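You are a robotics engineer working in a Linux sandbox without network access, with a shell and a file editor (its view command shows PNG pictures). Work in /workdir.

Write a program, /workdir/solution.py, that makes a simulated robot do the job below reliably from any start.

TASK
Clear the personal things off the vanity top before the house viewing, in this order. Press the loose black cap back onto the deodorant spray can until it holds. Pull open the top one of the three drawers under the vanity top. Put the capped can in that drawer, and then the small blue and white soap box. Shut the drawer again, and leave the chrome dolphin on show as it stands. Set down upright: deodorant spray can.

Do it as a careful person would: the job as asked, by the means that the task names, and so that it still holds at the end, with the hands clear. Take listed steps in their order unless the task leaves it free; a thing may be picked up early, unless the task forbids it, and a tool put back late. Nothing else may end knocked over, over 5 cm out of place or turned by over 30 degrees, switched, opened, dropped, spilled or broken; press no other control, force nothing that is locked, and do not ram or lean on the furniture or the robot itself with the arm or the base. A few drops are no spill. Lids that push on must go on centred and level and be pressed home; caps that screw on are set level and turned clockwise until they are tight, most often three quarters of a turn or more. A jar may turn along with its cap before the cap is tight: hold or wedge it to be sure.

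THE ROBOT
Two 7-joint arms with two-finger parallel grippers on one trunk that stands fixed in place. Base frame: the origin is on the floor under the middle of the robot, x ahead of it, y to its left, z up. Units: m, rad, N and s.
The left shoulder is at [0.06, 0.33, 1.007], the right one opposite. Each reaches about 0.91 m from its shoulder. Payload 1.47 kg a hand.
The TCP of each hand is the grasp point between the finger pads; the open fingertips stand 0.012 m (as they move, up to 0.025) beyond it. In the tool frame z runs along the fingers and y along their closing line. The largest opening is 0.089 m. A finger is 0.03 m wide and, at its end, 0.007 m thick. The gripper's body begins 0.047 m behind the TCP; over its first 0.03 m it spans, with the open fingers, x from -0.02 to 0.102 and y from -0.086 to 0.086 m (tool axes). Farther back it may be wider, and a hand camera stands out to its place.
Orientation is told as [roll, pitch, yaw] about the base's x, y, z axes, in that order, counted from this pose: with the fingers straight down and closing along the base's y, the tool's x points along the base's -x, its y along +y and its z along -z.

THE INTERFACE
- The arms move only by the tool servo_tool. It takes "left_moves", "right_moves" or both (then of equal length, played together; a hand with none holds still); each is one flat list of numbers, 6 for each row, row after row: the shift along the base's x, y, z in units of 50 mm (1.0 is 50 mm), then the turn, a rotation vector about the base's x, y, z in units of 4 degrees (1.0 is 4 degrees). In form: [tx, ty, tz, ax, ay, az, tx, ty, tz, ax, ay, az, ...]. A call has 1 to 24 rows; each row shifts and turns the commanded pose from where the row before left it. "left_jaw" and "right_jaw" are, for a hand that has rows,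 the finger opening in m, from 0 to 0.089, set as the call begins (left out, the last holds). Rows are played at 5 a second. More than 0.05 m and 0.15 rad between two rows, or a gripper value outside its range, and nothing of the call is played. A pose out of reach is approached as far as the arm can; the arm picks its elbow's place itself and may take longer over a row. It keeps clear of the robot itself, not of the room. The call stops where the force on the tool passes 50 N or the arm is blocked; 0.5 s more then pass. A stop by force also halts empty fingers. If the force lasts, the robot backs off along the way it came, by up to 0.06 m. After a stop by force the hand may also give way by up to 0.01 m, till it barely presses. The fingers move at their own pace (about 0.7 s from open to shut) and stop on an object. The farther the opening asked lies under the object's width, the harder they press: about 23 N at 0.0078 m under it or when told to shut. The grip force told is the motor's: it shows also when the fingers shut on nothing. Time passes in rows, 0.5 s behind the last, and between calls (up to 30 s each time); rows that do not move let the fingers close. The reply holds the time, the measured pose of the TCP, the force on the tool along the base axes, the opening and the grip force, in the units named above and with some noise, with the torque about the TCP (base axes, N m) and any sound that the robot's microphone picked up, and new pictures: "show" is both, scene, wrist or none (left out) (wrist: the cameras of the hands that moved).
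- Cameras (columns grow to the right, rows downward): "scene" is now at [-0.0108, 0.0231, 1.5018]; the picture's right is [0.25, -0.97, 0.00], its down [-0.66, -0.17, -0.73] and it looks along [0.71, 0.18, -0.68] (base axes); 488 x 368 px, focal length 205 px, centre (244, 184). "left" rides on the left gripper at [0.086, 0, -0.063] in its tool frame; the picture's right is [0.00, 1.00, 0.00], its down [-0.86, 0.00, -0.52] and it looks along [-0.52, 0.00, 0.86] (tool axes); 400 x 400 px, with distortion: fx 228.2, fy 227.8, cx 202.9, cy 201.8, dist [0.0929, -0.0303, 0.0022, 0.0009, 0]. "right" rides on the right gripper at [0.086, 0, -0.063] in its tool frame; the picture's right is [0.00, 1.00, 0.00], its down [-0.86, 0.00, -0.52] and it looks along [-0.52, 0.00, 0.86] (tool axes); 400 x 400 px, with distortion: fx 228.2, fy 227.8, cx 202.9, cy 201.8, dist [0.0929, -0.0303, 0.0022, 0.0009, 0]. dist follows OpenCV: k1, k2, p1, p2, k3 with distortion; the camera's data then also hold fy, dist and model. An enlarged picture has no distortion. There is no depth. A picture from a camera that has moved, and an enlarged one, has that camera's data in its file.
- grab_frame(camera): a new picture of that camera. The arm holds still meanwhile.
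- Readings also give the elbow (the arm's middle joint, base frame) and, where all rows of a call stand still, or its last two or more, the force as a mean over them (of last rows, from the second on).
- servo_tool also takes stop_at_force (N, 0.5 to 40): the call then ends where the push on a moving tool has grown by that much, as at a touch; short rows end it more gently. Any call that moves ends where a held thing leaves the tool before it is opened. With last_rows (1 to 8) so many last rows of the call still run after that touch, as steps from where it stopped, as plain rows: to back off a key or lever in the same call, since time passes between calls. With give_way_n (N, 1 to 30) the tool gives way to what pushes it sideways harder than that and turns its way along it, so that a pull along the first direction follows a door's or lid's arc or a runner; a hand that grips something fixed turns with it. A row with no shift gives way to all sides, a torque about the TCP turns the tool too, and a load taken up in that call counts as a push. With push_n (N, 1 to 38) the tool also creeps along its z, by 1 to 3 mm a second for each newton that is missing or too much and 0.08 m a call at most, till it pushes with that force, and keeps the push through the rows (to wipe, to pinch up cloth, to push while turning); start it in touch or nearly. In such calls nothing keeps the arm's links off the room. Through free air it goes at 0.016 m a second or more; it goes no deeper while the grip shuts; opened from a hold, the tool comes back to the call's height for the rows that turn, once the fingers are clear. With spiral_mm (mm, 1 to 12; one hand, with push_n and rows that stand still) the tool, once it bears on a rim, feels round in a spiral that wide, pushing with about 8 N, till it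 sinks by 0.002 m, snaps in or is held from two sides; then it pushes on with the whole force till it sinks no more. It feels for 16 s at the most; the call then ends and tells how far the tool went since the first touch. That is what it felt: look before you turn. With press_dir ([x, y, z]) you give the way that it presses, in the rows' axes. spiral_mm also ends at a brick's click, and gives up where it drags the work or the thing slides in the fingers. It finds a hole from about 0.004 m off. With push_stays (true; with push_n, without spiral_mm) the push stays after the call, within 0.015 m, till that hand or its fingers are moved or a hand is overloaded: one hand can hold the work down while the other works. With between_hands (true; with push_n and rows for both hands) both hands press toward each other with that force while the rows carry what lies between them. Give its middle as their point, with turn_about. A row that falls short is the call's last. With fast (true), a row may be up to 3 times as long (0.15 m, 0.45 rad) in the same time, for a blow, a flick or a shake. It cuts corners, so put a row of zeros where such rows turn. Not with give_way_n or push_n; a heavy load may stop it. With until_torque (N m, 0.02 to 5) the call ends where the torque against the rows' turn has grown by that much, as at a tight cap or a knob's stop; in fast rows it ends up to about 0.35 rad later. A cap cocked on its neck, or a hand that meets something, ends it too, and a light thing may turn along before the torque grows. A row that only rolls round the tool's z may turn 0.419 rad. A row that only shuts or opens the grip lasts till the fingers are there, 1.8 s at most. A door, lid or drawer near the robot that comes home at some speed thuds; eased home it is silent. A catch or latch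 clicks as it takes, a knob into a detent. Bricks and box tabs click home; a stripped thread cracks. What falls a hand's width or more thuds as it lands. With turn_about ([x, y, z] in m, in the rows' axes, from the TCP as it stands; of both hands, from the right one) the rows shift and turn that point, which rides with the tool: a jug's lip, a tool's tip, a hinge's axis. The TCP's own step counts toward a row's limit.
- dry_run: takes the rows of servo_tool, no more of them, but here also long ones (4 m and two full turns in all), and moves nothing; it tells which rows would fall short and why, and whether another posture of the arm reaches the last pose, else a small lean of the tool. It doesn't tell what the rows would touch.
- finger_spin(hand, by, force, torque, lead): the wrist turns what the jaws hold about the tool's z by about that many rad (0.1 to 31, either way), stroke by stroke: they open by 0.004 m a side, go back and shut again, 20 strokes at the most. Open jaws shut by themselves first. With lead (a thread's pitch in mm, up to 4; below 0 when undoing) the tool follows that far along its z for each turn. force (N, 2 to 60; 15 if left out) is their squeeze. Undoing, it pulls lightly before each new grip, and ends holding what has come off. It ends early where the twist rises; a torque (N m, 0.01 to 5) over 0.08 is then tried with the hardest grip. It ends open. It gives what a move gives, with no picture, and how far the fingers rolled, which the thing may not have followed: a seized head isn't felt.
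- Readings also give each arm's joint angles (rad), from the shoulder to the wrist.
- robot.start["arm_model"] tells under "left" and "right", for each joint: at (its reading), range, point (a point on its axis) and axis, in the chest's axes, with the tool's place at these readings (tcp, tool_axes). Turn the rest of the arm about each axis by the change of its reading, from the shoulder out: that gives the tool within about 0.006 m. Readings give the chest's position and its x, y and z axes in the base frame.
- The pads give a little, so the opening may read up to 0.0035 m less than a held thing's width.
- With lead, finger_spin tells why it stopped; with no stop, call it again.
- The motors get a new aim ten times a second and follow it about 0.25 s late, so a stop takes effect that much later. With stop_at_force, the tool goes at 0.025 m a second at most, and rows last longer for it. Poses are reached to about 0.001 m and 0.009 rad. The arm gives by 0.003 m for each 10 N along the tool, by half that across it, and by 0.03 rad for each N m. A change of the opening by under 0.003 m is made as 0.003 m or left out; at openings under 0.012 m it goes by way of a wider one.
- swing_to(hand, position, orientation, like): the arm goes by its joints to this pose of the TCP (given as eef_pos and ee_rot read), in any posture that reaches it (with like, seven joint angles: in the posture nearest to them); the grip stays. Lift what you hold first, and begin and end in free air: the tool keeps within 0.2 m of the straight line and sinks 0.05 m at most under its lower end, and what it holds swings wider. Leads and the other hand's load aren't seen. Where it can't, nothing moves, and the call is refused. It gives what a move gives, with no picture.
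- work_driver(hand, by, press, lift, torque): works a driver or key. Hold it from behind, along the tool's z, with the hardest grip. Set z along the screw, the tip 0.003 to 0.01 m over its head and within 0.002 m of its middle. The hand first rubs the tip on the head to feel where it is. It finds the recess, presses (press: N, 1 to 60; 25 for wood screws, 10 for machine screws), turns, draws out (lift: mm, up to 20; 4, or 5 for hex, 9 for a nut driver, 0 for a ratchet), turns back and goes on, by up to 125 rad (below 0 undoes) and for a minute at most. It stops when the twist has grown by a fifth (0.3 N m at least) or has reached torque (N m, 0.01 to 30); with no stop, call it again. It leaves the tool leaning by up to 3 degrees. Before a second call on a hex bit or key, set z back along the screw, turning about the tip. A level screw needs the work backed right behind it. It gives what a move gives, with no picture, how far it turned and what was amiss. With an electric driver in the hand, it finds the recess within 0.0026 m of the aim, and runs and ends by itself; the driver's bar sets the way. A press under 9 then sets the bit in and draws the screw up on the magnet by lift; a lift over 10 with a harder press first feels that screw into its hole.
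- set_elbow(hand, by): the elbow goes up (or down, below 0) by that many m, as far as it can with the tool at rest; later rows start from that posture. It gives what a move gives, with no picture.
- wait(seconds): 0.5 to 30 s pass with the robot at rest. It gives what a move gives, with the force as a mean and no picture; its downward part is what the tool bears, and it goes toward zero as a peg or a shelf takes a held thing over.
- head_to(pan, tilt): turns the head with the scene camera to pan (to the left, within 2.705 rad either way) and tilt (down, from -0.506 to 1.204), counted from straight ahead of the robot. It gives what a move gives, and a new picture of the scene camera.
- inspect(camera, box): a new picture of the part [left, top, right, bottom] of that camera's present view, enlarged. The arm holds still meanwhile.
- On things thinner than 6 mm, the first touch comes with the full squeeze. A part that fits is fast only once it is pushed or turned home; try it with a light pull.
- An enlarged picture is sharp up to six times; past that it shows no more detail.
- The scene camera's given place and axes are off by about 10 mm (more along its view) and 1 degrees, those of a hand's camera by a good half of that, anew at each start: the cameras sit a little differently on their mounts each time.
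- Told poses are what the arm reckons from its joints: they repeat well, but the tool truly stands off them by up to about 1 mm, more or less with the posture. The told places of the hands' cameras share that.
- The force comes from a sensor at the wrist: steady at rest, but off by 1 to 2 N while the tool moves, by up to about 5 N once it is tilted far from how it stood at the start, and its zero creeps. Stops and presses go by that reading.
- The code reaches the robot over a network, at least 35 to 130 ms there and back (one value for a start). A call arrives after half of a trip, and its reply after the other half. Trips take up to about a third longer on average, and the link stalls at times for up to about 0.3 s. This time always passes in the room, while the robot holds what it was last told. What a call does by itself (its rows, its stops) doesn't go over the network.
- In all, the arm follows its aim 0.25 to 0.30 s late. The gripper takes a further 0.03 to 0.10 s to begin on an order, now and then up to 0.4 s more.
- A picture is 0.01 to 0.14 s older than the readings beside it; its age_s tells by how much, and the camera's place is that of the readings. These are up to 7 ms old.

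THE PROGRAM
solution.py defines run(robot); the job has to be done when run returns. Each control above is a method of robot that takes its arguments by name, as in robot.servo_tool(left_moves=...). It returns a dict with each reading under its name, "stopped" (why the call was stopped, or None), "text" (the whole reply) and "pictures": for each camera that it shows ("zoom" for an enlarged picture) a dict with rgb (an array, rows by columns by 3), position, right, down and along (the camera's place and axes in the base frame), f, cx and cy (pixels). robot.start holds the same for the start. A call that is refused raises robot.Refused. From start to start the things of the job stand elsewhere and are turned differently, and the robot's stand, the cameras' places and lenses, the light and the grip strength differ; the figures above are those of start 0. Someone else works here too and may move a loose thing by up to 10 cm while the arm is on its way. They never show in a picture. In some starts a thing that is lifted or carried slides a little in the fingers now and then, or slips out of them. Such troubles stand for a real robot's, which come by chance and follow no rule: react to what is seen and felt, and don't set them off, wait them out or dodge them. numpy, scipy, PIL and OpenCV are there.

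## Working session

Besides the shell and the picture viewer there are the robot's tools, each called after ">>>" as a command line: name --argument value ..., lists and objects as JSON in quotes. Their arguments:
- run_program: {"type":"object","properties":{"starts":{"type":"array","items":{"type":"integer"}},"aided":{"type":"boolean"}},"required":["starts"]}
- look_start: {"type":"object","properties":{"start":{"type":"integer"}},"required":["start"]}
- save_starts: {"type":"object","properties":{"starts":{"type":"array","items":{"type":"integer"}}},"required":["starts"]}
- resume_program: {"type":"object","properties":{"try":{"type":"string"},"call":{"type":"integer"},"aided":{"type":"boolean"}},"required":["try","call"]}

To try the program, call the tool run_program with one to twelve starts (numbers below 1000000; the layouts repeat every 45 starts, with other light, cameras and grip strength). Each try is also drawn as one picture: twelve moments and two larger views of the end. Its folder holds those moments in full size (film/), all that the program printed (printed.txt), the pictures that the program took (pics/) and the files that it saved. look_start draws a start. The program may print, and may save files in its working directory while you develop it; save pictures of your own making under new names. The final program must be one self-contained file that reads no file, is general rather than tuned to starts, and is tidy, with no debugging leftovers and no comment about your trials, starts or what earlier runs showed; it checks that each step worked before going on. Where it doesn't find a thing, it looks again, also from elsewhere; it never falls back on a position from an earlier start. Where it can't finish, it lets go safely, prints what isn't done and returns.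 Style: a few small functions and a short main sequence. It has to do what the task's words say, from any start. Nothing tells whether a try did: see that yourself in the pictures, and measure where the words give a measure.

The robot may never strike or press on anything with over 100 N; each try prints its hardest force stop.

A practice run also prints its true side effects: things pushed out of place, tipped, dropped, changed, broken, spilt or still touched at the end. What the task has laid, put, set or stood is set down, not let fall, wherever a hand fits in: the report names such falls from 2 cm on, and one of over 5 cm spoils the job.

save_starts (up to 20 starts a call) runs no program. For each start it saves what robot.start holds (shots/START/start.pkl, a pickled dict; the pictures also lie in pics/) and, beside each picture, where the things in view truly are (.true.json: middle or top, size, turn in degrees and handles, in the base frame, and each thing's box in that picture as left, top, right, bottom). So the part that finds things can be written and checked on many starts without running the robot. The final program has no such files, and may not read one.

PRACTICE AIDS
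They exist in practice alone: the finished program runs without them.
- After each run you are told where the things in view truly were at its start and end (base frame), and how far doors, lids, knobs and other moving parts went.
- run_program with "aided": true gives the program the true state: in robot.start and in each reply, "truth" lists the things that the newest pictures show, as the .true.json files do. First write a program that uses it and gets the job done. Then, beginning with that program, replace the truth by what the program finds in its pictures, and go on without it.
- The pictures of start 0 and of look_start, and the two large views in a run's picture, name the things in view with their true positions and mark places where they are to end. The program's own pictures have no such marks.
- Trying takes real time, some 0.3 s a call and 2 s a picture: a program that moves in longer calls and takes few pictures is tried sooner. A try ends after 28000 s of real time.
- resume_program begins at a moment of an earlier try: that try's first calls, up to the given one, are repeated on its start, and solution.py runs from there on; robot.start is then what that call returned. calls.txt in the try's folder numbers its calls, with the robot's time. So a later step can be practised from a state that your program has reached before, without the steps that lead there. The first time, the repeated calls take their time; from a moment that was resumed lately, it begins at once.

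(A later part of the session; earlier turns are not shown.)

```bash
cd /workdir && cat src/d_plan.py src/e_body.py
```

```text
# ---------------------------------------------------------------- planning

FREE_Z = 1.12                                    # the tool swings freely above this height
LOOK_BACK = 0.13                                 # first look at a thing from this far behind its grip
TILTS = np.array([-0.9, -0.6, -0.3, 0.0, 0.25, 0.5, 0.7, 0.9, 1.1, 1.3])
JAW = {"cap": 0.068, "can": 0.068, "capped can": 0.068, "soap box": 0.078}  # just clear of the thing
FOLDED = [-0.2, 0.0, 1.75, 0.0, 1.52]            # joints 2 to 6 with the hand close above the shoulder
FINGERTIP = shift(0.015, 0, -0.025)              # from the lower corner of the shut fingers to the TCP

Plan = namedtuple("Plan", "cost hand posture poses")


def cheapest(plans):
    return min((plan for plan in plans if plan and np.isfinite(plan.cost)), key=lambda plan: plan.cost,
               default=None)


class Planner:
    """Tries out straight tool paths on the arm model; an infinite cost means it can't be done."""

    def __init__(self, arms, room):
        self.arms, self.room = arms, room

    def crowding(self, hand, centres, radii, skip, own=0):
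        """Grows as spheres come within 3 cm of anything. The first `own` ones may touch the trunk."""
        trunk = [solid(np.eye(4), ranges) for ranges in TRUNK]
        for name, arm in self.arms.items():
            top = 1.08 if name == hand else 1.4
            trunk.append(solid(shift(*arm.shoulder[:2]), ((-0.1, 0.1), (-0.1, 0.1), (0.8, top)), 0.1))
        room = [(distance(centres, body) - radii).min(1) for body in self.room.solids(skip)]
        room = np.array(room + [(distance(centres[:, own:], body) - radii[own:]).min(1) for body in trunk])
        return np.where(room.min(0) < 0.002, np.inf, (np.maximum(1 - room / 0.03, 0) ** 2).sum(0))

    def strain(self, hand, q, jaw, load=None, skip=()):
        """Cost of postures: things close by, joints near their ends and a stretched elbow."""
        arm = self.arms[hand]
        low = np.maximum(arm.limits[:, 0], (-9, -1.3, -9, 0.55, -9, -1.2, -9))
        high = np.minimum(arm.limits[:, 1], (9, 1.75, 9, 2.8, 9, 2.3, 9))
        spare = np.minimum(q - low, high - q)
        cost = (np.maximum(1 - spare / 0.4, 0) ** 2).sum(1) + 0.03 * (q[:, 4] ** 2 + q[:, 5] ** 2 / 4)
        cost[spare.min(1) < 0.05] = np.inf
        return cost + self.crowding(hand, *arm.body(q, jaw, load), skip, own=4)

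    def stand(self, hand, poses, jaw, load=None, skip=()):
        """The best posture for each tool pose, and its cost."""
        arm, local = self.arms[hand], hand_spheres(jaw)
        centres = apply(poses, local[:, :3])
        wrists = poses[:, :3, 3] - 0.247 * poses[:, :3, 2]
        near = np.flatnonzero(np.linalg.norm(wrists - arm.shoulder, axis=1) < 0.72)
        near = near[np.isfinite(self.crowding(hand, centres[near], local[:, 3], skip))] if len(near) else near
        best, costs = np.zeros((len(poses), 7)), np.full(len(poses), np.inf)
        for swivel in (0.0, 0.7, -0.7) if len(near) else ():
            q, miss = arm.posture(poses[near], swivel)
            cost = self.strain(hand, q, jaw, None if load is None else load[near], skip) + 0.2 * abs(swivel)
            better = (miss < 0.001) & (cost < costs[near])
            best[near[better]], costs[near[better]] = q[better], cost[better]
        return best, costs

    def trace(self, hand, q, costs, way, jaw, load=None, skip=()):
        """Follow straight lines through the way's poses. Returns the last postures and worst costs."""
        arm, q, costs = self.arms[hand], q.copy(), costs.copy()
        for goal in way:
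            live = np.flatnonzero(np.isfinite(costs))
            if not len(live):
                break
            first = arm.links(q[live])[1]
            offset, rotation = difference(first, goal[live])
            steps = int(1 + max(np.linalg.norm(offset, axis=1).max() / 0.02,
                                np.linalg.norm(rotation, axis=1).max() / 0.12))
            for part in np.arange(1, steps + 1) / steps:
                pose = first.copy()
                pose[:, :3, :3] = Rotation.from_rotvec(part * rotation).as_matrix() @ first[:, :3, :3]
                pose[:, :3, 3] += part * offset
                moved, miss = arm.solve(q[live], pose, 2)
                cost = self.strain(hand, moved, jaw, None if load is None else load[live], skip)
                cost[(miss > 0.002) | (np.abs(moved - q[live]).max(1) > 0.3)] = np.inf
                q[live], costs[live] = moved, np.maximum(costs[live], cost)
                keep = np.isfinite(cost)
                live, first, offset, rotation = live[keep], first[keep], offset[keep], rotation[keep]
                if not len(live):
                    break
        return q, costs

    def approach(self, hand, poses, back, jaw, skip=()):
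        """Postures at the poses and high above `back`, and the cost of coming down from there."""
        q, costs = self.stand(hand, poses, jaw, skip=skip)
        high, costs = self.trace(hand, q, costs, [back], jaw, skip=skip)
        high, costs = self.trace(hand, high, costs, [at_height(back, FREE_Z)], OPEN if skip else jaw)
        return q, high, costs

    def route(self, hand, first, last):
        """Postures to swing through: the direct way where it is clear, else round with the arm folded."""
        arm = self.arms[hand]
        crowding = self.crowding(hand, *arm.body(np.linspace(first, last, 40), OPEN), (), own=4)
        if crowding.max() <= crowding[[0, -1]].max() + 0.05:
            return [last]
        return [np.r_[first[0], FOLDED, first[6]], np.r_[last[0], FOLDED, last[6]], last]

    def view(self, point, back, azimuth, tilt, hands=HANDS):
        """A pose that points the hand at a place from this far back, about from the given direction."""
        swerves = np.array([(a, t) for a in np.arange(-1.2, 1.3, 0.2) for t in np.arange(-0.2, 0.5, 0.1)])
        poses = np.array([aim(point, azimuth + a, tilt + t) @ shift(z=-back) for a, t in swerves])
        plans = []
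        for hand in hands:
            _, high, costs = self.approach(hand, poses, poses, OPEN)
            costs += swerves ** 2 @ (2, 8)
            k = np.argmin(costs)
            plans.append(Plan(costs[k], hand, high[k], dict(back=poses[k])))
        return cheapest(plans)

    def carry(self, name, goals, goal_costs, onto=None):
        """The cheapest way for one hand to take a thing and set it down at one of the goal poses."""
        holds, kinds, picks = grips(name, self.room.things[name])
        loads = np.array([load_spheres(name, hold) for hold in holds])
        return cheapest(self.carry_with(hand, name, holds, loads, kinds, picks, goals, goal_costs, onto)
                        for hand in HANDS)

    def carry_with(self, hand, name, holds, loads, kinds, picks, goals, goal_costs, onto):
        jaw, skip = JAW[name], (name, onto)
        backs = picks @ shift(z=-LOOK_BACK)
        q_pick, q_high, pick_costs = self.approach(hand, picks, backs, jaw, (name,))
        pick_costs += 0.6 * (lean(picks) - 0.4) ** 2
        usable = np.unique(kinds[np.isfinite(pick_costs)])
        if not len(usable):
            return None
        place_kinds = np.repeat(usable, len(goals))
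        places = (goals[None] @ holds[usable, None]).reshape(-1, 4, 4)
        q_place, place_costs = self.stand(hand, places, jaw, loads[place_kinds], skip)
        leaves = places if in_drawer(goals[0]) else places @ shift(z=-0.07)
        _, place_costs = self.trace(hand, q_place, place_costs, [leaves, at_height(leaves, 1.0)], jaw, skip=skip)
        place_costs += np.tile(goal_costs, len(usable)) + np.where(bool(onto) & (lean(places) < -0.35), np.inf, 0)
        i, j = np.nonzero((kinds[:, None] == place_kinds) & np.isfinite(pick_costs[:, None] + place_costs))
        costs = pick_costs[i] + place_costs[j] + 0.1 * np.abs(q_pick[i] - q_place[j]).sum(1)
        order = np.argsort(costs)[:600]
        for chunk in np.array_split(order, len(order) // 100 + 1) if len(order) else ():
            a, b = i[chunk], j[chunk]
            for rise in (0.18,) if onto else (0.025, 0.07, 0.2):
                z = np.maximum(TOP_Z + rise + places[b, 2, 3] - foot(name, goals[0])[2], picks[a, 2, 3] + 0.025)
                lift, over = at_height(picks[a], z), at_height(places[b], z)
                near = stand_off(over) if onto else over
                load, start = loads[kinds[a]], np.zeros(len(a))
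                q, cost = self.trace(hand, q_pick[a], start, [lift, near, over], jaw, load, (name,))
                q, cost = self.trace(hand, q, cost, [places[b]], jaw, load, skip)
                q, cost = self.trace(hand, q, cost, [leaves[b], at_height(leaves[b], FREE_Z)], jaw, skip=skip)
                k = np.argmin(cost + costs[chunk])
                if np.isfinite(cost[k]):
                    poses = dict(back=backs[a[k]], pick=picks[a[k]], lift=lift[k], near=near[k], over=over[k],
                                 place=places[b[k]], leave=leaves[b[k]],
                                 goal=places[b[k]] @ np.linalg.inv(picks[a[k]]) @ self.room.things[name])
                    return Plan(cost[k] + costs[chunk[k]] + 2 * rise, hand, q_high[a[k]], poses)
        return None

    def drag(self, name, offsets, offset_costs):
        """The cheapest way to lay a fingertip on top of a thing and draw it along by one of the offsets."""
        top = summit(name, self.room.things[name])
        touches = np.array([aim(top, a, tilt) @ FINGERTIP
                            for a in np.arange(24) * np.pi / 12 for tilt in (0.5, 0.8, 1.0, 1.15, 1.3)])
        backs = shift(z=0.04) @ touches @ shift(z=-0.07)
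        plans = []
        for hand in HANDS:
            q, high, costs = self.approach(hand, touches, backs, 0.0, (name,))
            for k in np.argsort(costs)[:3]:
                ends = np.array([shift(*offset) @ touches[k] for offset in offsets])
                load = load_spheres(name, np.linalg.inv(self.room.things[name]) @ touches[k])
                many = [np.repeat(value[None], len(ends), 0) for value in (q[k], costs[k], load)]
                _, cost = self.trace(hand, many[0], many[1], [ends, at_height(ends, FREE_Z)], 0.0, many[2], (name,))
                m = np.argmin(cost + offset_costs)
                plans.append(Plan(cost[m] + offset_costs[m], hand, high[k],
                                  dict(back=backs[k], touch=touches[k], end=ends[m])))
        return cheapest(plans)

    def slide(self, target):
        """The grip, on the knob or on the rim of its front, that takes the drawer nearest to the target."""
        knob = [turn(x=roll) @ aim((-0.004, 0, 0), np.pi, tilt)
                for roll in np.arange(-1.2, 1.3, 0.2) for tilt in (-0.6, -0.75, -0.95)]
        rim = [aim((0.031, y, 0.088), azimuth, tilt) for y in (-0.1, -0.05, 0, 0.05, 0.1)
               for azimuth in (np.pi / 2, -np.pi / 2) for tilt in (-0.4, 0, 0.4)]
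        return cheapest(self.slide_with(hand, np.array(holds), aside, target)
                        for hand in HANDS for holds, aside in ((knob, -0.012), (rim, 0.0)))

    def slide_with(self, hand, holds, aside, target):
        room, was = self.room, self.room.out
        away = shift(aside) @ holds @ shift(z=-0.045)
        grip, back = room.knob() @ holds, room.knob() @ away
        q, high, costs = self.approach(hand, grip, back, 0.06)
        stages = []
        for out in np.linspace(was, target, int(2 + abs(target - was) / 0.02))[1:]:
            room.slide_to(out)
            q, costs = self.trace(hand, q, costs, [room.knob() @ holds], 0.04, skip=("drawer",))
            stages.append((out, q, costs))
        plan = None
        for out, q, costs in reversed(stages):
            room.slide_to(out)
            leave = room.knob() @ away
            costs = self.trace(hand, q, costs, [leave, at_height(leave, FREE_Z)], 0.06)[1]
            k = np.argmin(costs)
            if np.isfinite(costs[k]):
                plan = Plan(costs[k] + 100 * abs(target - out), hand, high[k],
                            dict(back=back[k], grip=grip[k], end=room.knob() @ holds[k], leave=leave[k]))
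                break
        room.slide_to(was)
        return plan


def lean(tools):
    """How far the fingers lean from straight down; positive with the camera on top."""
    return np.arctan2(tools[..., 2, 0], -tools[..., 2, 2])


def stand_off(tools):
    """The poses, drawn back level so that the camera sees past a held cap what lay under it."""
    back = unit(tools[..., :3, 0] * (1, 1, 0)) * (0.05 + 0.055 * np.maximum(lean(tools), 0))[..., None]
    tools = tools.copy()
    tools[..., :3, 3] -= back
    return tools


def grips(name, pose):
    """Tool poses relative to the thing, and for each way to take it the number of one and its pose."""
    if name in ROUND and not lying(pose):
        point = summit(name, pose) - (0, 0, {"cap": 0.01, "capped can": 0.03, "can": 0.047}[name])
        holds = np.linalg.inv(pose) @ np.array([aim(point, heading(pose[:3, 0]), tilt) for tilt in TILTS])
        picks = (pose @ TURNS)[None] @ holds[:, None]
        return holds, np.repeat(np.arange(len(holds)), len(TURNS)), picks.reshape(-1, 4, 4)
    point = foot(name, pose) + (0, 0, max(height(name, pose) / 2, 0.029))
    level = [k for k in range(3) if abs(pose[2, k]) < 0.7]
    long = 2 if name in ROUND else max(level, key=lambda k: SIZES[name][k])
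    picks = np.array([aim(point, heading(way * pose[:3, long]), tilt) for way in (1, -1) for tilt in TILTS])
    return np.linalg.inv(pose) @ picks, np.arange(len(picks)), picks


def load_spheres(name, hold):
    """Spheres in the tool frame that fill a held thing."""
    x, y, z = SIZES[name]
    if name == "soap box":
        spheres = [(a * (x / 2 - 0.01), b * (y / 2 - 0.01), z / 2, 0.013) for a in (-1, 0, 1) for b in (-1, 1)]
    else:
        spheres = [(0, 0, h, RADIUS + 0.001) for h in np.linspace(0.022, z - 0.021, 5)]
    spheres = np.array(spheres)
    return np.column_stack([apply(np.linalg.inv(hold), spheres[:, :3]), spheres[:, 3]])


def next_stance(name, pose):
    """The soap box stays as it lies; a round thing is stood up, by way of its side if it is on its head."""
    if name == "soap box":
        return resting(name, turn(z=-heading(pose[:3, int(abs(pose[2, 0]) > 0.7)])) @ pose)
    return resting(name, turn(y=np.pi / 2) if pose[2, 2] < -0.7 else np.eye(4))


def free_spots(name, stance, feet, others):
    """Poses at the feet, turned all ways, and how far each stays from the other solids."""
    goals = (np.array(feet)[:, None] @ TURNS @ stance).reshape(-1, 4, 4)
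    if name in ROUND and not lying(stance):
        rim = TURNS[:, :3, 0] * RADIUS + (0, 0, 0.01)
    else:
        rim = grid((-0.5, -0.25, 0, 0.25, 0.5), (-0.5, 0, 0.5), (0, 0.5, 1)) * SIZES[name]
    spare = np.min([np.ones(len(goals))] + [distance(apply(goals, rim), body).min(1) for body in others], 0)
    return goals[spare > 0.008], spare[spare > 0.008]


def drawer_spots(room, name):
    """Poses on the free part of the drawer's floor, and costs that keep its widest gap for the soap."""
    others = [solid(room.drawer(), ranges) for ranges in DRAWER[1:]] + room.loose((name,))
    feet = [room.drawer() @ shift(x, y, FLOOR_Z) for x in np.arange(0.1, max(room.out - 0.03, 0.121), 0.02)
            for y in np.arange(-0.135, 0.14, 0.03)]
    goals, spare = free_spots(name, next_stance(name, room.things[name]), feet, others)
    costs = np.maximum(1 - spare / 0.03, 0) ** 2
    if name != "soap box":
        gaps, widths = free_spots("soap box", np.eye(4), feet, others)
        for widest in gaps[np.argsort(widths)[-1:]]:
            costs += 25 * np.maximum(0.2 - np.linalg.norm(goals[:, :3, 3] - widest[:3, 3], axis=1), 0)
    return goals, costs


def handy_spots(room, name, arms):
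    """Free poses on the front of the top, and costs that favour those near a shoulder."""
    feet = [room.vanity @ shift(x, y, TOP_Z) for x in (0.07, 0.13) for y in np.arange(-0.36, 0.2, 0.06)]
    goals, spare = free_spots(name, next_stance(name, room.things[name]), feet, room.loose((name,)))
    reach = np.min([np.linalg.norm(goals[:, :2, 3] - arm.shoulder[:2], axis=1) for arm in arms.values()], 0)
    far = np.linalg.norm(goals[:, :3, 3] - room.knob()[:3, 3], axis=1)
    rolls_off = np.abs(goals[:, :3, 2] @ room.vanity[:3, 1]) * (name in ROUND)
    return goals, 3 * np.maximum(1 - spare / 0.08, 0) ** 2 + 20 * np.maximum(reach - 0.55, 0) + 2 * far + 3 * rolls_off


# ---------------------------------------------------------------- moving

class Body:
    """The robot's controls, in terms of poses."""

    def __init__(self, robot):
        self.robot, self.state, self.heard = robot, dict(robot.start), ""
        self.arms = {hand: Arm(robot.start, hand) for hand in HANDS}

    def call(self, control, **arguments):
        reply = getattr(self.robot, control)(**arguments)
        self.state.update(reply)
        self.heard += reply.get("heard", "")
        return reply

    def pose(self, hand):
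        pose = shift(*self.state[hand + "_eef_pos"])
        pose[:3, :3] = Rotation.from_euler("xyz", self.state[hand + "_ee_rot"]).as_matrix()
        return pose @ DOWN

    def joints(self, hand):
        return np.array(self.state[hand + "_joint angles"])

    def width(self, hand):
        return self.state[hand + "_grip_width"]

    def play(self, hand, rows, **options):
        """Play rows of [shift, rotation vector]; returns why they were stopped, or None."""
        rows = np.asarray(rows) / np.repeat([0.05, np.radians(4)], 3)
        for first in range(0, len(rows), 24):
            options[hand + "_moves"] = rows[first:first + 24].ravel().tolist()
            if self.call("servo_tool", **options)["stopped"]:
                break
        return self.state["stopped"]

    def move(self, hand, goal, step=0.04, **options):
        """Go straight to the goal pose and settle there."""
        offset, rotation = difference(self.pose(hand), goal)
        count = int(1 + max(np.linalg.norm(offset) / step, np.linalg.norm(rotation) / (3 * step)))
        return self.play(hand, [np.r_[offset, rotation] / count] * count + [np.zeros(6)], **options)

    def grip(self, hand, jaw):
        self.play(hand, np.zeros((3, 6)), **{hand + "_jaw": jaw})
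        return self.width(hand)

    def swing(self, hand, q):
        """Go to a posture by the joints, in steps short enough for the tool to stay near a line."""
        arm, first = self.arms[hand], self.joints(hand)
        steps = int(1 + np.abs(q - first)[:6].max() / 1.1)
        for like in np.linspace(first, q, steps + 1)[1:]:
            pose = arm.links(like[None])[1][0] @ DOWN
            self.call("swing_to", hand=hand, position=pose[:3, 3].tolist(), like=like.tolist(),
                      orientation=Rotation.from_matrix(pose[:3, :3]).as_euler("xyz").tolist())
```

```bash
cd /workdir && cat src/f_see.py src/f_find.py
```

```text
# ---------------------------------------------------------------- pictures

Edges = namedtuple("Edges", "points along faces")  # samples, the stretch each stands for, the normals beside it


def blur(image, sigma):
    return cv2.GaussianBlur(image, (0, 0), sigma)


def sample(image, pixels):
    return map_coordinates(image, [pixels[..., 1] - 0.5, pixels[..., 0] - 0.5], order=1, mode="nearest")


def moved(step):
    return shift(*step[:3]) @ turn(*step[3:])


class View:
    """An undistorted picture with its camera's pose (x right, y down, z ahead)."""

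    def __init__(self, picture, mount=np.eye(4)):
        self.pose = shift(*picture["position"])
        self.pose[:3, :3] = np.transpose([picture["right"], picture["down"], picture["along"]])
        self.pose = self.pose @ mount
        self.f, self.centre = picture["f"], np.array([picture["cx"], picture["cy"]])
        self.rgb = blur(picture["rgb"].astype(np.float32), 0.8)
        self.gray, self.size = self.rgb.mean(2), np.array(self.rgb.shape[1::-1])
        self.clear = np.ones_like(self.gray)

    def shrunk(self, point, scale):
        """A copy with at most this many pixels per metre at the point."""
        small, factor = copy(self), min(scale / self.scale(point), 1.0)
        small.rgb, small.gray, small.clear = (
            cv2.resize(image, None, fx=factor, fy=factor, interpolation=cv2.INTER_AREA)
            for image in (self.rgb, self.gray, self.clear))
        small.f, small.centre, small.size = self.f * factor, self.centre * factor, self.size * factor
        return small

    def project(self, points):
        local = (points - self.pose[:3, 3]) @ self.pose[:3, :3]
        return local[..., :2] / np.maximum(local[..., 2:], 1e-3) * self.f + self.centre

    def scale(self, point):
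        """Pixels per metre at a point."""
        return self.f / max((point - self.pose[:3, 3]) @ self.pose[:3, 2], 1e-3)

    def frames(self, pixels):
        return ((pixels > 2) & (pixels < self.size - 2)).all(-1)

    def shows(self, pixels):
        return self.frames(pixels) & (sample(self.clear, pixels) > 0.9)

    def hide(self, centres, radii):
        """Leave out of account what these spheres cover."""
        for centre, radius in zip(centres, radii):
            if self.scale(centre) * radius < 0.5 * self.f:
                cv2.circle(self.clear, self.project(centre).astype(int).tolist(),
                           int(self.scale(centre) * radius * 1.1) + 2, 0, -1)

    def hide_thing(self, name, pose):
        x, y, z = SIZES[name]
        rim = TURNS[:, :3, 0] * RADIUS if name in ROUND else grid((-x / 2, x / 2), (-y / 2, y / 2), [0])
        pixels = self.project(apply(pose, np.vstack([rim - (0, 0, 0.002), rim + (0, 0, z)]) * (1.12, 1.12, 1)))
        cv2.fillConvexPoly(self.clear, cv2.convexHull(pixels.clip(-9999, 9999).astype(np.int32)), 0)

    def outline(self, edges, poses):
        """Pixels and normals of the edges at the pose(s), and their lengths where they face the camera."""
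        turned = np.swapaxes(poses[..., :3, :3], -1, -2)
        points = edges.points @ turned + poses[..., None, :3, 3]
        pixels = self.project(points)
        along = self.project(points + edges.along @ turned) - pixels
        sight = (self.pose[:3, 3] - points) @ poses[..., :3, :3]
        facing = ((sight[..., None, :] * edges.faces).sum(-1) >= 0).any(-1)
        return pixels, unit(along[..., ::-1] * (1, -1)), np.linalg.norm(along, axis=-1) * facing

    def step(self, pixels, normals):
        """How much the colour changes across the pixels."""
        change = [sample(plane, pixels + normals) - sample(plane, pixels - normals) for plane in self.rgb.T.swapaxes(1, 2)]
        return np.sqrt(np.mean(np.square(change), 0))

    def rise(self, pixels, normals):
        return sample(self.gray, pixels + 0.7 * normals) - sample(self.gray, pixels - 0.7 * normals)

    def groove(self, pixels, normals):
        sides = sample(self.gray, pixels + 2.5 * normals), sample(self.gray, pixels - 2.5 * normals)
        return np.minimum(*sides) - sample(self.gray, pixels)


def segment(first, last, count, faces=((0, 0, 0), (0, 0, 0))):
    first, last = np.array(first, float), np.array(last, float)
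    return Edges(first + (last - first) * (np.arange(count)[:, None] + 0.5) / count,
                 np.tile((last - first) / count, (count, 1)), np.tile(np.array(faces, float), (count, 1, 1)))


def joined(parts):
    return Edges(*map(np.concatenate, zip(*parts)))


def finger_edges():
    """The outline of the fully open fingers in the tool frame."""
    lines = [((0.01479, 0.0497, 0.01099), (0.01479, 0.047, 0.01099), 4),
             ((0.01, 0.0444, 0.01232), (-0.01, 0.0444, 0.01232), 10),
             ((-0.01585, 0.0444, 0.007), (-0.01585, 0.0444, -0.02), 10),
             ((0.01479, 0.05116, -0.005), (0.01479, 0.05116, 0.009), 10)]
    return joined([segment(b, a, count) for a, b, count in lines] +
                  [segment(np.multiply(a, (1, -1, 1)), np.multiply(b, (1, -1, 1)), count) for a, b, count in lines])


def fit(view, edges, pose_of, spread, reaches, response, least=3.0):
    """Small steps, expected within `spread`, that lay the edges at pose_of(steps) on those in the picture.

    Also returns each sample's miss in pixels (infinite without an edge) and its length in view.
    """
    steps = np.zeros(len(spread))
    for reach in reaches:
        pixels, normals, lengths = view.outline(edges, pose_of(steps))
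        lengths = lengths * view.shows(pixels)
        offsets = np.linspace(-reach, reach, 41)
        strength = response(pixels[:, None] + offsets[:, None] * normals[:, None], normals[:, None])
        best = (strength * (1 - 0.5 * (offsets / reach) ** 2)).argmax(1)[:, None]
        peak = np.take_along_axis(strength, best, 1)
        crest = np.maximum(strength - 0.6 * peak, 1e-9) * (np.abs(offsets - offsets[best]) < 2)
        targets = pixels + normals * (crest @ offsets / crest.sum(1))[:, None]
        weights = np.sqrt(lengths / (lengths.mean() + 1e-9)) * np.clip(peak[:, 0] / least - 1, 0, 1)

        def misses(trial):
            return ((view.project(apply(pose_of(trial), edges.points)) - targets) * normals).sum(1)

        steps = least_squares(lambda trial: np.r_[misses(trial) * weights * 6 / reach, trial / spread], steps,
                              loss="soft_l1", x_scale=spread, max_nfev=20).x
    return steps, np.where(peak[:, 0] > least, np.abs(misses(steps)), np.inf), lengths


def measure_mount(view, tool):
    """How the hand's camera truly sits on its mount, from the open fingers in its picture; and the misfit."""
    edges, smooth = finger_edges(), blur(np.log(view.gray + 15), 1.5)
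    slips = np.stack(np.meshgrid(*[np.arange(-34, 35, 2)] * 2), -1).reshape(-1, 1, 2)

    def fingers(step):
        return view.pose @ np.linalg.inv(moved(step)) @ np.linalg.inv(view.pose) @ tool

    guesses = []
    for depth in np.arange(-0.018, 0.0181, 0.003):
        pixels, normals, _ = view.outline(edges, fingers([0, 0, depth, 0, 0, 0]))
        contrast = (sample(smooth, pixels + slips + 3 * normals) - sample(smooth, pixels + slips - 3 * normals)).mean(1)
        guesses.append((contrast.max(), *(-slips[contrast.argmax(), 0] * (0.1 - depth) / view.f), depth, 0, 0, 0))
    guess = np.array(max(guesses)[1:])
    step, misses, _ = fit(view, edges, lambda step: fingers(guess + step), np.repeat([0.008, 0.007], 3),
                          (6, 3, 2), view.rise)
    return guess + step, np.minimum(misses, 2).mean()


def fit_level(view, edges, guess, shift_by, turn_by, response, reaches, least):
    """The guessed pose, slid and turned on its level to fit the picture, and the share of edges that match."""
    def pose_of(step):
        return shift(*guess[:3, 3] + (*step[:2], 0)) @ turn(z=step[2]) @ shift(*-guess[:3, 3]) @ guess

    step, misses, lengths = fit(view, edges, pose_of, np.array([shift_by, shift_by, turn_by]), reaches, response, least)
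    return pose_of(step), (misses < max(reaches[-1] / 2, 1.5)) @ lengths / (lengths.sum() + 1e-9)


# ---------------------------------------------------------------- finding the vanity

GAPS = joined([segment((0.022, y, 0.2), (0.022, y, 0.76), 28) for y in (0.215, -0.215)] +
              [segment((0.022, -0.2, z), (0.022, 0.2, z), 20) for z in (0.571, 0.375)])


def golden(view, size):
    """How much yellower than their surroundings spots of this many pixels are."""
    red, green, blue = np.moveaxis(view.rgb + 10, 2, 0)
    yellow = blur(np.log((red + green) / 2 / blue), size / 5)
    return cv2.morphologyEx(yellow, cv2.MORPH_TOPHAT, np.ones((int(2 * size) | 1,) * 2))


def find_vanity(view, places, headings):
    """The vanity's pose, from three brass knobs over one of the places and the gaps round the drawers."""
    size = 0.03 * view.scale(places.mean(0) + (0, 0, KNOB_Z[1]))
    gold = blur(cv2.dilate(golden(view, size), np.ones((int(size / 2) | 1,) * 2)), 1)
    pixels = view.project(places[:, None] + np.outer(KNOB_Z, (0, 0, 1)))
    knobs = np.cbrt((sample(gold, pixels) * view.shows(pixels)).prod(1))
    near = np.arange(-0.012, 0.013, 0.004)
    poses = spread_over(places[knobs.argmax()] + grid(near, near, [0]), spins(headings))
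    pixels, normals, _ = view.outline(GAPS, poses)
    guess = poses[np.sqrt(np.clip(view.groove(pixels, normals), 0, 20) * view.shows(pixels)).sum(1).argmax()]
    pose, match = fit_level(view, GAPS, guess, 0.02, 0.05, view.groove, (4, 2), 2.0)
    return pose if knobs.max() > 0.12 and match > 0.45 else None


# ---------------------------------------------------------------- finding things

FLOOR_CELLS = grid(np.arange(0.072, 0.37, 0.004), np.linspace(-0.156, 0.156, 79), [FLOOR_Z + 0.007]).reshape(-1, 79, 3)
DOLPHIN_BODY = [(0.015, 0, 0.01), (-0.02, 0, 0.012), (-0.055, 0, 0.03), (-0.04, 0, 0.06),
                (0.0, 0, 0.115), (0.03, 0, 0.115), (0.055, 0, 0.117)]


def ring(radius, z, end):
    """A rim: it shows where its side faces the camera, or its end does (upper 1, lower -1, none 0)."""
    out, along = TURNS[:, :3, 0], TURNS[:, :3, 1]
    faces = np.stack([out, np.tile((0, 0, end), (len(out), 1)) if end else out], 1)
    return Edges(radius * out + (0, 0, z), radius * along * np.pi / 12, faces)


def box_edges(half):
    parts = []
    for a, b, along in (np.roll(np.eye(3), k, 0) for k in range(3)):
        for i, j in grid((-1, 1), (-1, 1)):
            middle, run = (i * a + j * b) * half + (0, 0, SOAP[2] / 2), along * (half - 0.005)
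            parts.append(segment(middle - run, middle + run, int(along @ half / 0.005), (i * a, j * b)))
    return parts


def shape(name, distance_from_axis):
    """A thing's edges in its own frame; a round one as they show from the side of its x axis."""
    if name == "soap box":
        stripe = segment((-0.04, -0.003, SOAP[2]), (0.04, -0.003, SOAP[2]), 10, [(0, 0, 1)] * 2)
        return joined(box_edges(SOAP / 2 - (0.0015, 0.001, 0.001)) + [stripe])
    if name == "dolphin":
        base = ring(1, 0.003, 1)
        return Edges(base.points * (0.048, 0.031, 1) - (0.006, 0, 0), base.along * (0.048, 0.031, 1), base.faces)
    top = 0.112 if name == "can" else SIZES[name][2] - 0.0025
    x, y = 0.023 * turn(z=np.arccos(RADIUS / max(distance_from_axis, RADIUS)))[:2, 0]
    parts = [segment((x, side, 0.002), (x, side, top), int(top / 0.007)) for side in (y, -y)]
    if name == "can":
        parts += [ring(0.0233, top, 0), ring(0.013, 0.142, 1), ring(0.0085, 0.148, 1)]
    else:
        parts += [ring(0.0217, top, 1)] * 2
    return joined(parts + [ring(0.0233, 0.001, -1)])


def face_camera(view, name, poses):
    """The poses, those of a round thing spun toward the camera, and the thing's edges."""
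    eyes = np.einsum("ni,nij->nj", view.pose[:3, 3] - poses[:, :3, 3], poses[:, :3, :3])
    edges = shape(name, np.median(np.hypot(eyes[:, 0], eyes[:, 1])))
    return poses @ spins(heading(eyes.T)) if name in ROUND else poses, edges


def stances(name):
    """The ways in which a thing can rest: upright first, then tipped."""
    turns = spins(np.arange(40) * np.pi / 20)
    if name == "dolphin":
        return [TURNS]
    if name in ROUND:
        return [np.eye(4)[None], turns @ resting(name, turn(y=np.pi / 2))]
    return [turns] + [turns[:20] @ resting(name, tip) for tip in (turn(x=np.pi), turn(x=np.pi / 2), turn(y=np.pi / 2))]


class Clues:
    """Coarse maps of a picture: which way its edges run, and where it is dark or blue against the ground."""

    def __init__(self, view, point):
        self.view = view = view.shrunk(point, 600)
        colour = np.percentile(view.rgb[view.clear >= view.clear.max()], 60, 0)
        tone = np.log((view.rgb + 10) / (colour + 10))
        dy, dx = np.gradient(tone, axis=(0, 1))
        xx, yy, xy = (blur((a * b).mean(2), 0.8) for a, b in ((dx, dx), (dy, dy), (dx, dy)))
        self.cos, self.sin = (part / (xx + yy + 0.03 ** 2) for part in (xx - yy, 2 * xy))
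        self.busy = blur((xx + yy) / (xx + yy + 0.04 ** 2), 4)
        self.shade = view.gray / colour.mean()
        self.dark = blur(np.clip((0.7 - self.shade) / 0.2, 0, 1), 2)
        self.blue = blur(np.clip((tone[..., 2] - tone[..., 0] - 0.2) / 0.4, 0, 1), 2)

    def at(self, image, poses, points):
        """The map's values at points of a thing at each pose; middling where they are out of sight."""
        pixels = self.view.project(apply(poses, points))
        return np.where(self.view.shows(pixels), sample(image, pixels), 0.3)

    def colours(self, name, poses):
        """How well the colours fit a thing at each pose, from 0 to 1."""
        if name == "soap box" and upright(poses[0]):
            band, white = (self.at(self.blue, poses, grid((-0.03, -0.01, 0.032), [y], [SOAP[2]])).mean(1) for y in (-0.016, 0.023))
            return np.clip((band - white) / 0.6, 0, 1)
        if name == "soap box":
            blue = self.at(self.blue, poses, grid((-0.03, 0, 0.03), (-0.02, 0, 0.02), (0.005, 0.03)))
            return 0.7 * np.clip(blue.mean(1) / 0.08, 0, 1)
        if name == "dolphin":
            return np.clip(self.at(self.busy, poses, DOLPHIN_BODY).mean(1) / 0.6, 0, 1) ** 2
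        top = SIZES[name][2]
        black = self.at(self.dark, poses, [(0, 0, top - 0.008)])[:, 0]
        if name == "cap":
            return black
        label = np.clip(self.at(self.busy, poses, [(0, 0, 0.03), (0, 0, 0.06), (0, 0, 0.09)]).max(1) / 0.3, 0, 1)
        return black if name == "capped can" else label * (1 - 0.3 * black)

    def outlines(self, name, poses):
        """How well the picture's edges follow the thing's at each pose, from 0 to 1."""
        poses, edges = face_camera(self.view, name, poses)
        pixels, normals, lengths = self.view.outline(edges, poses)
        x, y = np.moveaxis(normals, -1, 0)
        follow = sample(self.cos, pixels) * (x * x - y * y) + sample(self.sin, pixels) * 2 * x * y
        shown = lengths * self.view.shows(pixels)
        return (follow * shown).sum(1) / np.maximum(shown.sum(1), 0.7 * lengths.sum(1))

    def best(self, name, places, stance):
        """The score and the pose of the best match for a thing in one stance at one of the places."""
        places = places[self.view.frames(self.view.project(places + middle(name, stance[0])))]
        if len(places):
            rough = self.colours(name, spread_over(places, stance[::3])).reshape(len(places), -1).max(1)
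            places = places[(rough > 0.4 * rough.max()) & (rough > 0.1)]
        if not len(places):
            return 0.0, np.eye(4)
        poses = spread_over(places, stance)
        colours = self.colours(name, poses)
        keep = np.argsort(-colours)[:40000]
        poses, colours = poses[keep], colours[keep]
        scores = colours * np.concatenate([self.outlines(name, part) for part in np.array_split(poses, len(poses) // 2000 + 1)])
        return scores.max(), poses[scores.argmax()]


def refine(view, name, pose):
    """The pose of a resting thing, fitted to the picture's edges."""
    spun, edges = face_camera(view, name, pose[None])
    view = view.shrunk(pose[:3, 3], 1500)
    reach = 0.005 * view.scale(pose[:3, 3])
    fitted, _ = fit_level(view, edges, spun[0], 0.005, 1e-4 if name in ROUND and not lying(pose) else 0.1,
                              view.step, (reach + 1, reach / 2 + 1, reach / 4 + 1), 6.0)
    return fitted @ np.linalg.inv(spun[0]) @ pose


def which_way_up(view, pose):
    """The cap's pose, turned end for end if the end that shows says so: the hollow one is much darker."""
    closed = (view.pose[:3, 3] - middle("cap", pose)) @ pose[:3, 2] > 0
    end = ring(0.015, CAP_H * closed, 0).points
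    hollow = np.median(sample(view.gray, view.project(apply(pose, end)))) < 0.17 * np.percentile(view.gray, 60)
    return pose @ shift(z=CAP_H) @ turn(y=np.pi) if hollow == closed else pose


def find_in_hand(view, name, tool, hold):
    """The tool's pose relative to the held thing, which may have slid and swung between the fingers."""
    def pose_of(step):
        return tool @ shift(step[0], 0, step[1]) @ turn(y=step[2]) @ np.linalg.inv(hold)

    slides = np.arange(-0.02, 0.021, 0.002)
    steps = grid(slides, slides, [0] if name in ROUND else np.arange(-0.4, 0.41, 0.1))
    clues, poses = Clues(view, tool[:3, 3]), np.array([pose_of(step) for step in steps])
    scores = clues.colours(name, poses) * clues.outlines(name, poses) - steps ** 2 @ (100, 100, 0.2)
    if scores.max() < 0.3:
        return hold
    guess = steps[scores.argmax()]
    spun, edges = face_camera(view, name, pose_of(guess)[None])
    spin, view = np.linalg.inv(pose_of(guess)) @ spun[0], view.shrunk(tool[:3, 3], 1500)
    spread = np.array([0.003, 0.003, 1e-4 if name in ROUND else 0.05])
    step = fit(view, edges, lambda step: pose_of(guess + step) @ spin, spread, (6, 3), view.step, 6.0)[0]
    return np.linalg.inv(pose_of(guess + step)) @ tool


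def find_clutter(view, drawer, solids):
    """The cells of the drawer's floor that are in plain sight, and those of them that something lies on."""
    cells = apply(drawer, FLOOR_CELLS.reshape(-1, 3))
    pixels = view.project(cells)
    rays = cells + np.linspace(0.03, 0.5, 40)[:, None, None] * (view.pose[:3, 3] - cells)
    seen = view.shows(pixels) & np.all([distance(rays, body).min(0) > 0.006 for body in solids], 0)
    floor = sample(np.log(blur(view.gray, 1) + 10), pixels).reshape(FLOOR_CELLS.shape[:2])
    marked = np.abs(floor - cv2.medianBlur(floor, 5)) + np.hypot(*np.gradient(floor)) > 0.08
    marked = cv2.erode(cv2.morphologyEx(marked.astype(np.uint8), cv2.MORPH_CLOSE, np.ones((3, 3))), np.ones((3, 3)))
    return seen.reshape(floor.shape), marked > 0


def clutter_solids(marked):
    """Low boxes, in the drawer's frame, that cover the marked cells of its floor."""
    count, labels = cv2.connectedComponents(marked.astype(np.uint8))
    boxes = []
    for cells in (FLOOR_CELLS[labels == k] for k in range(1, count) if (labels == k).sum() > 25):
        for part in np.array_split(cells, int(1 + np.ptp(cells[:, 0]) / 0.06)):
            (x0, y0, _), (x1, y1, _) = part.min(0) - 0.003, part.max(0) + 0.003
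            boxes.append(solid(np.eye(4), ((x0, x1), (y0, y1), (FLOOR_Z, FLOOR_Z + 0.025))))
    return boxes
```

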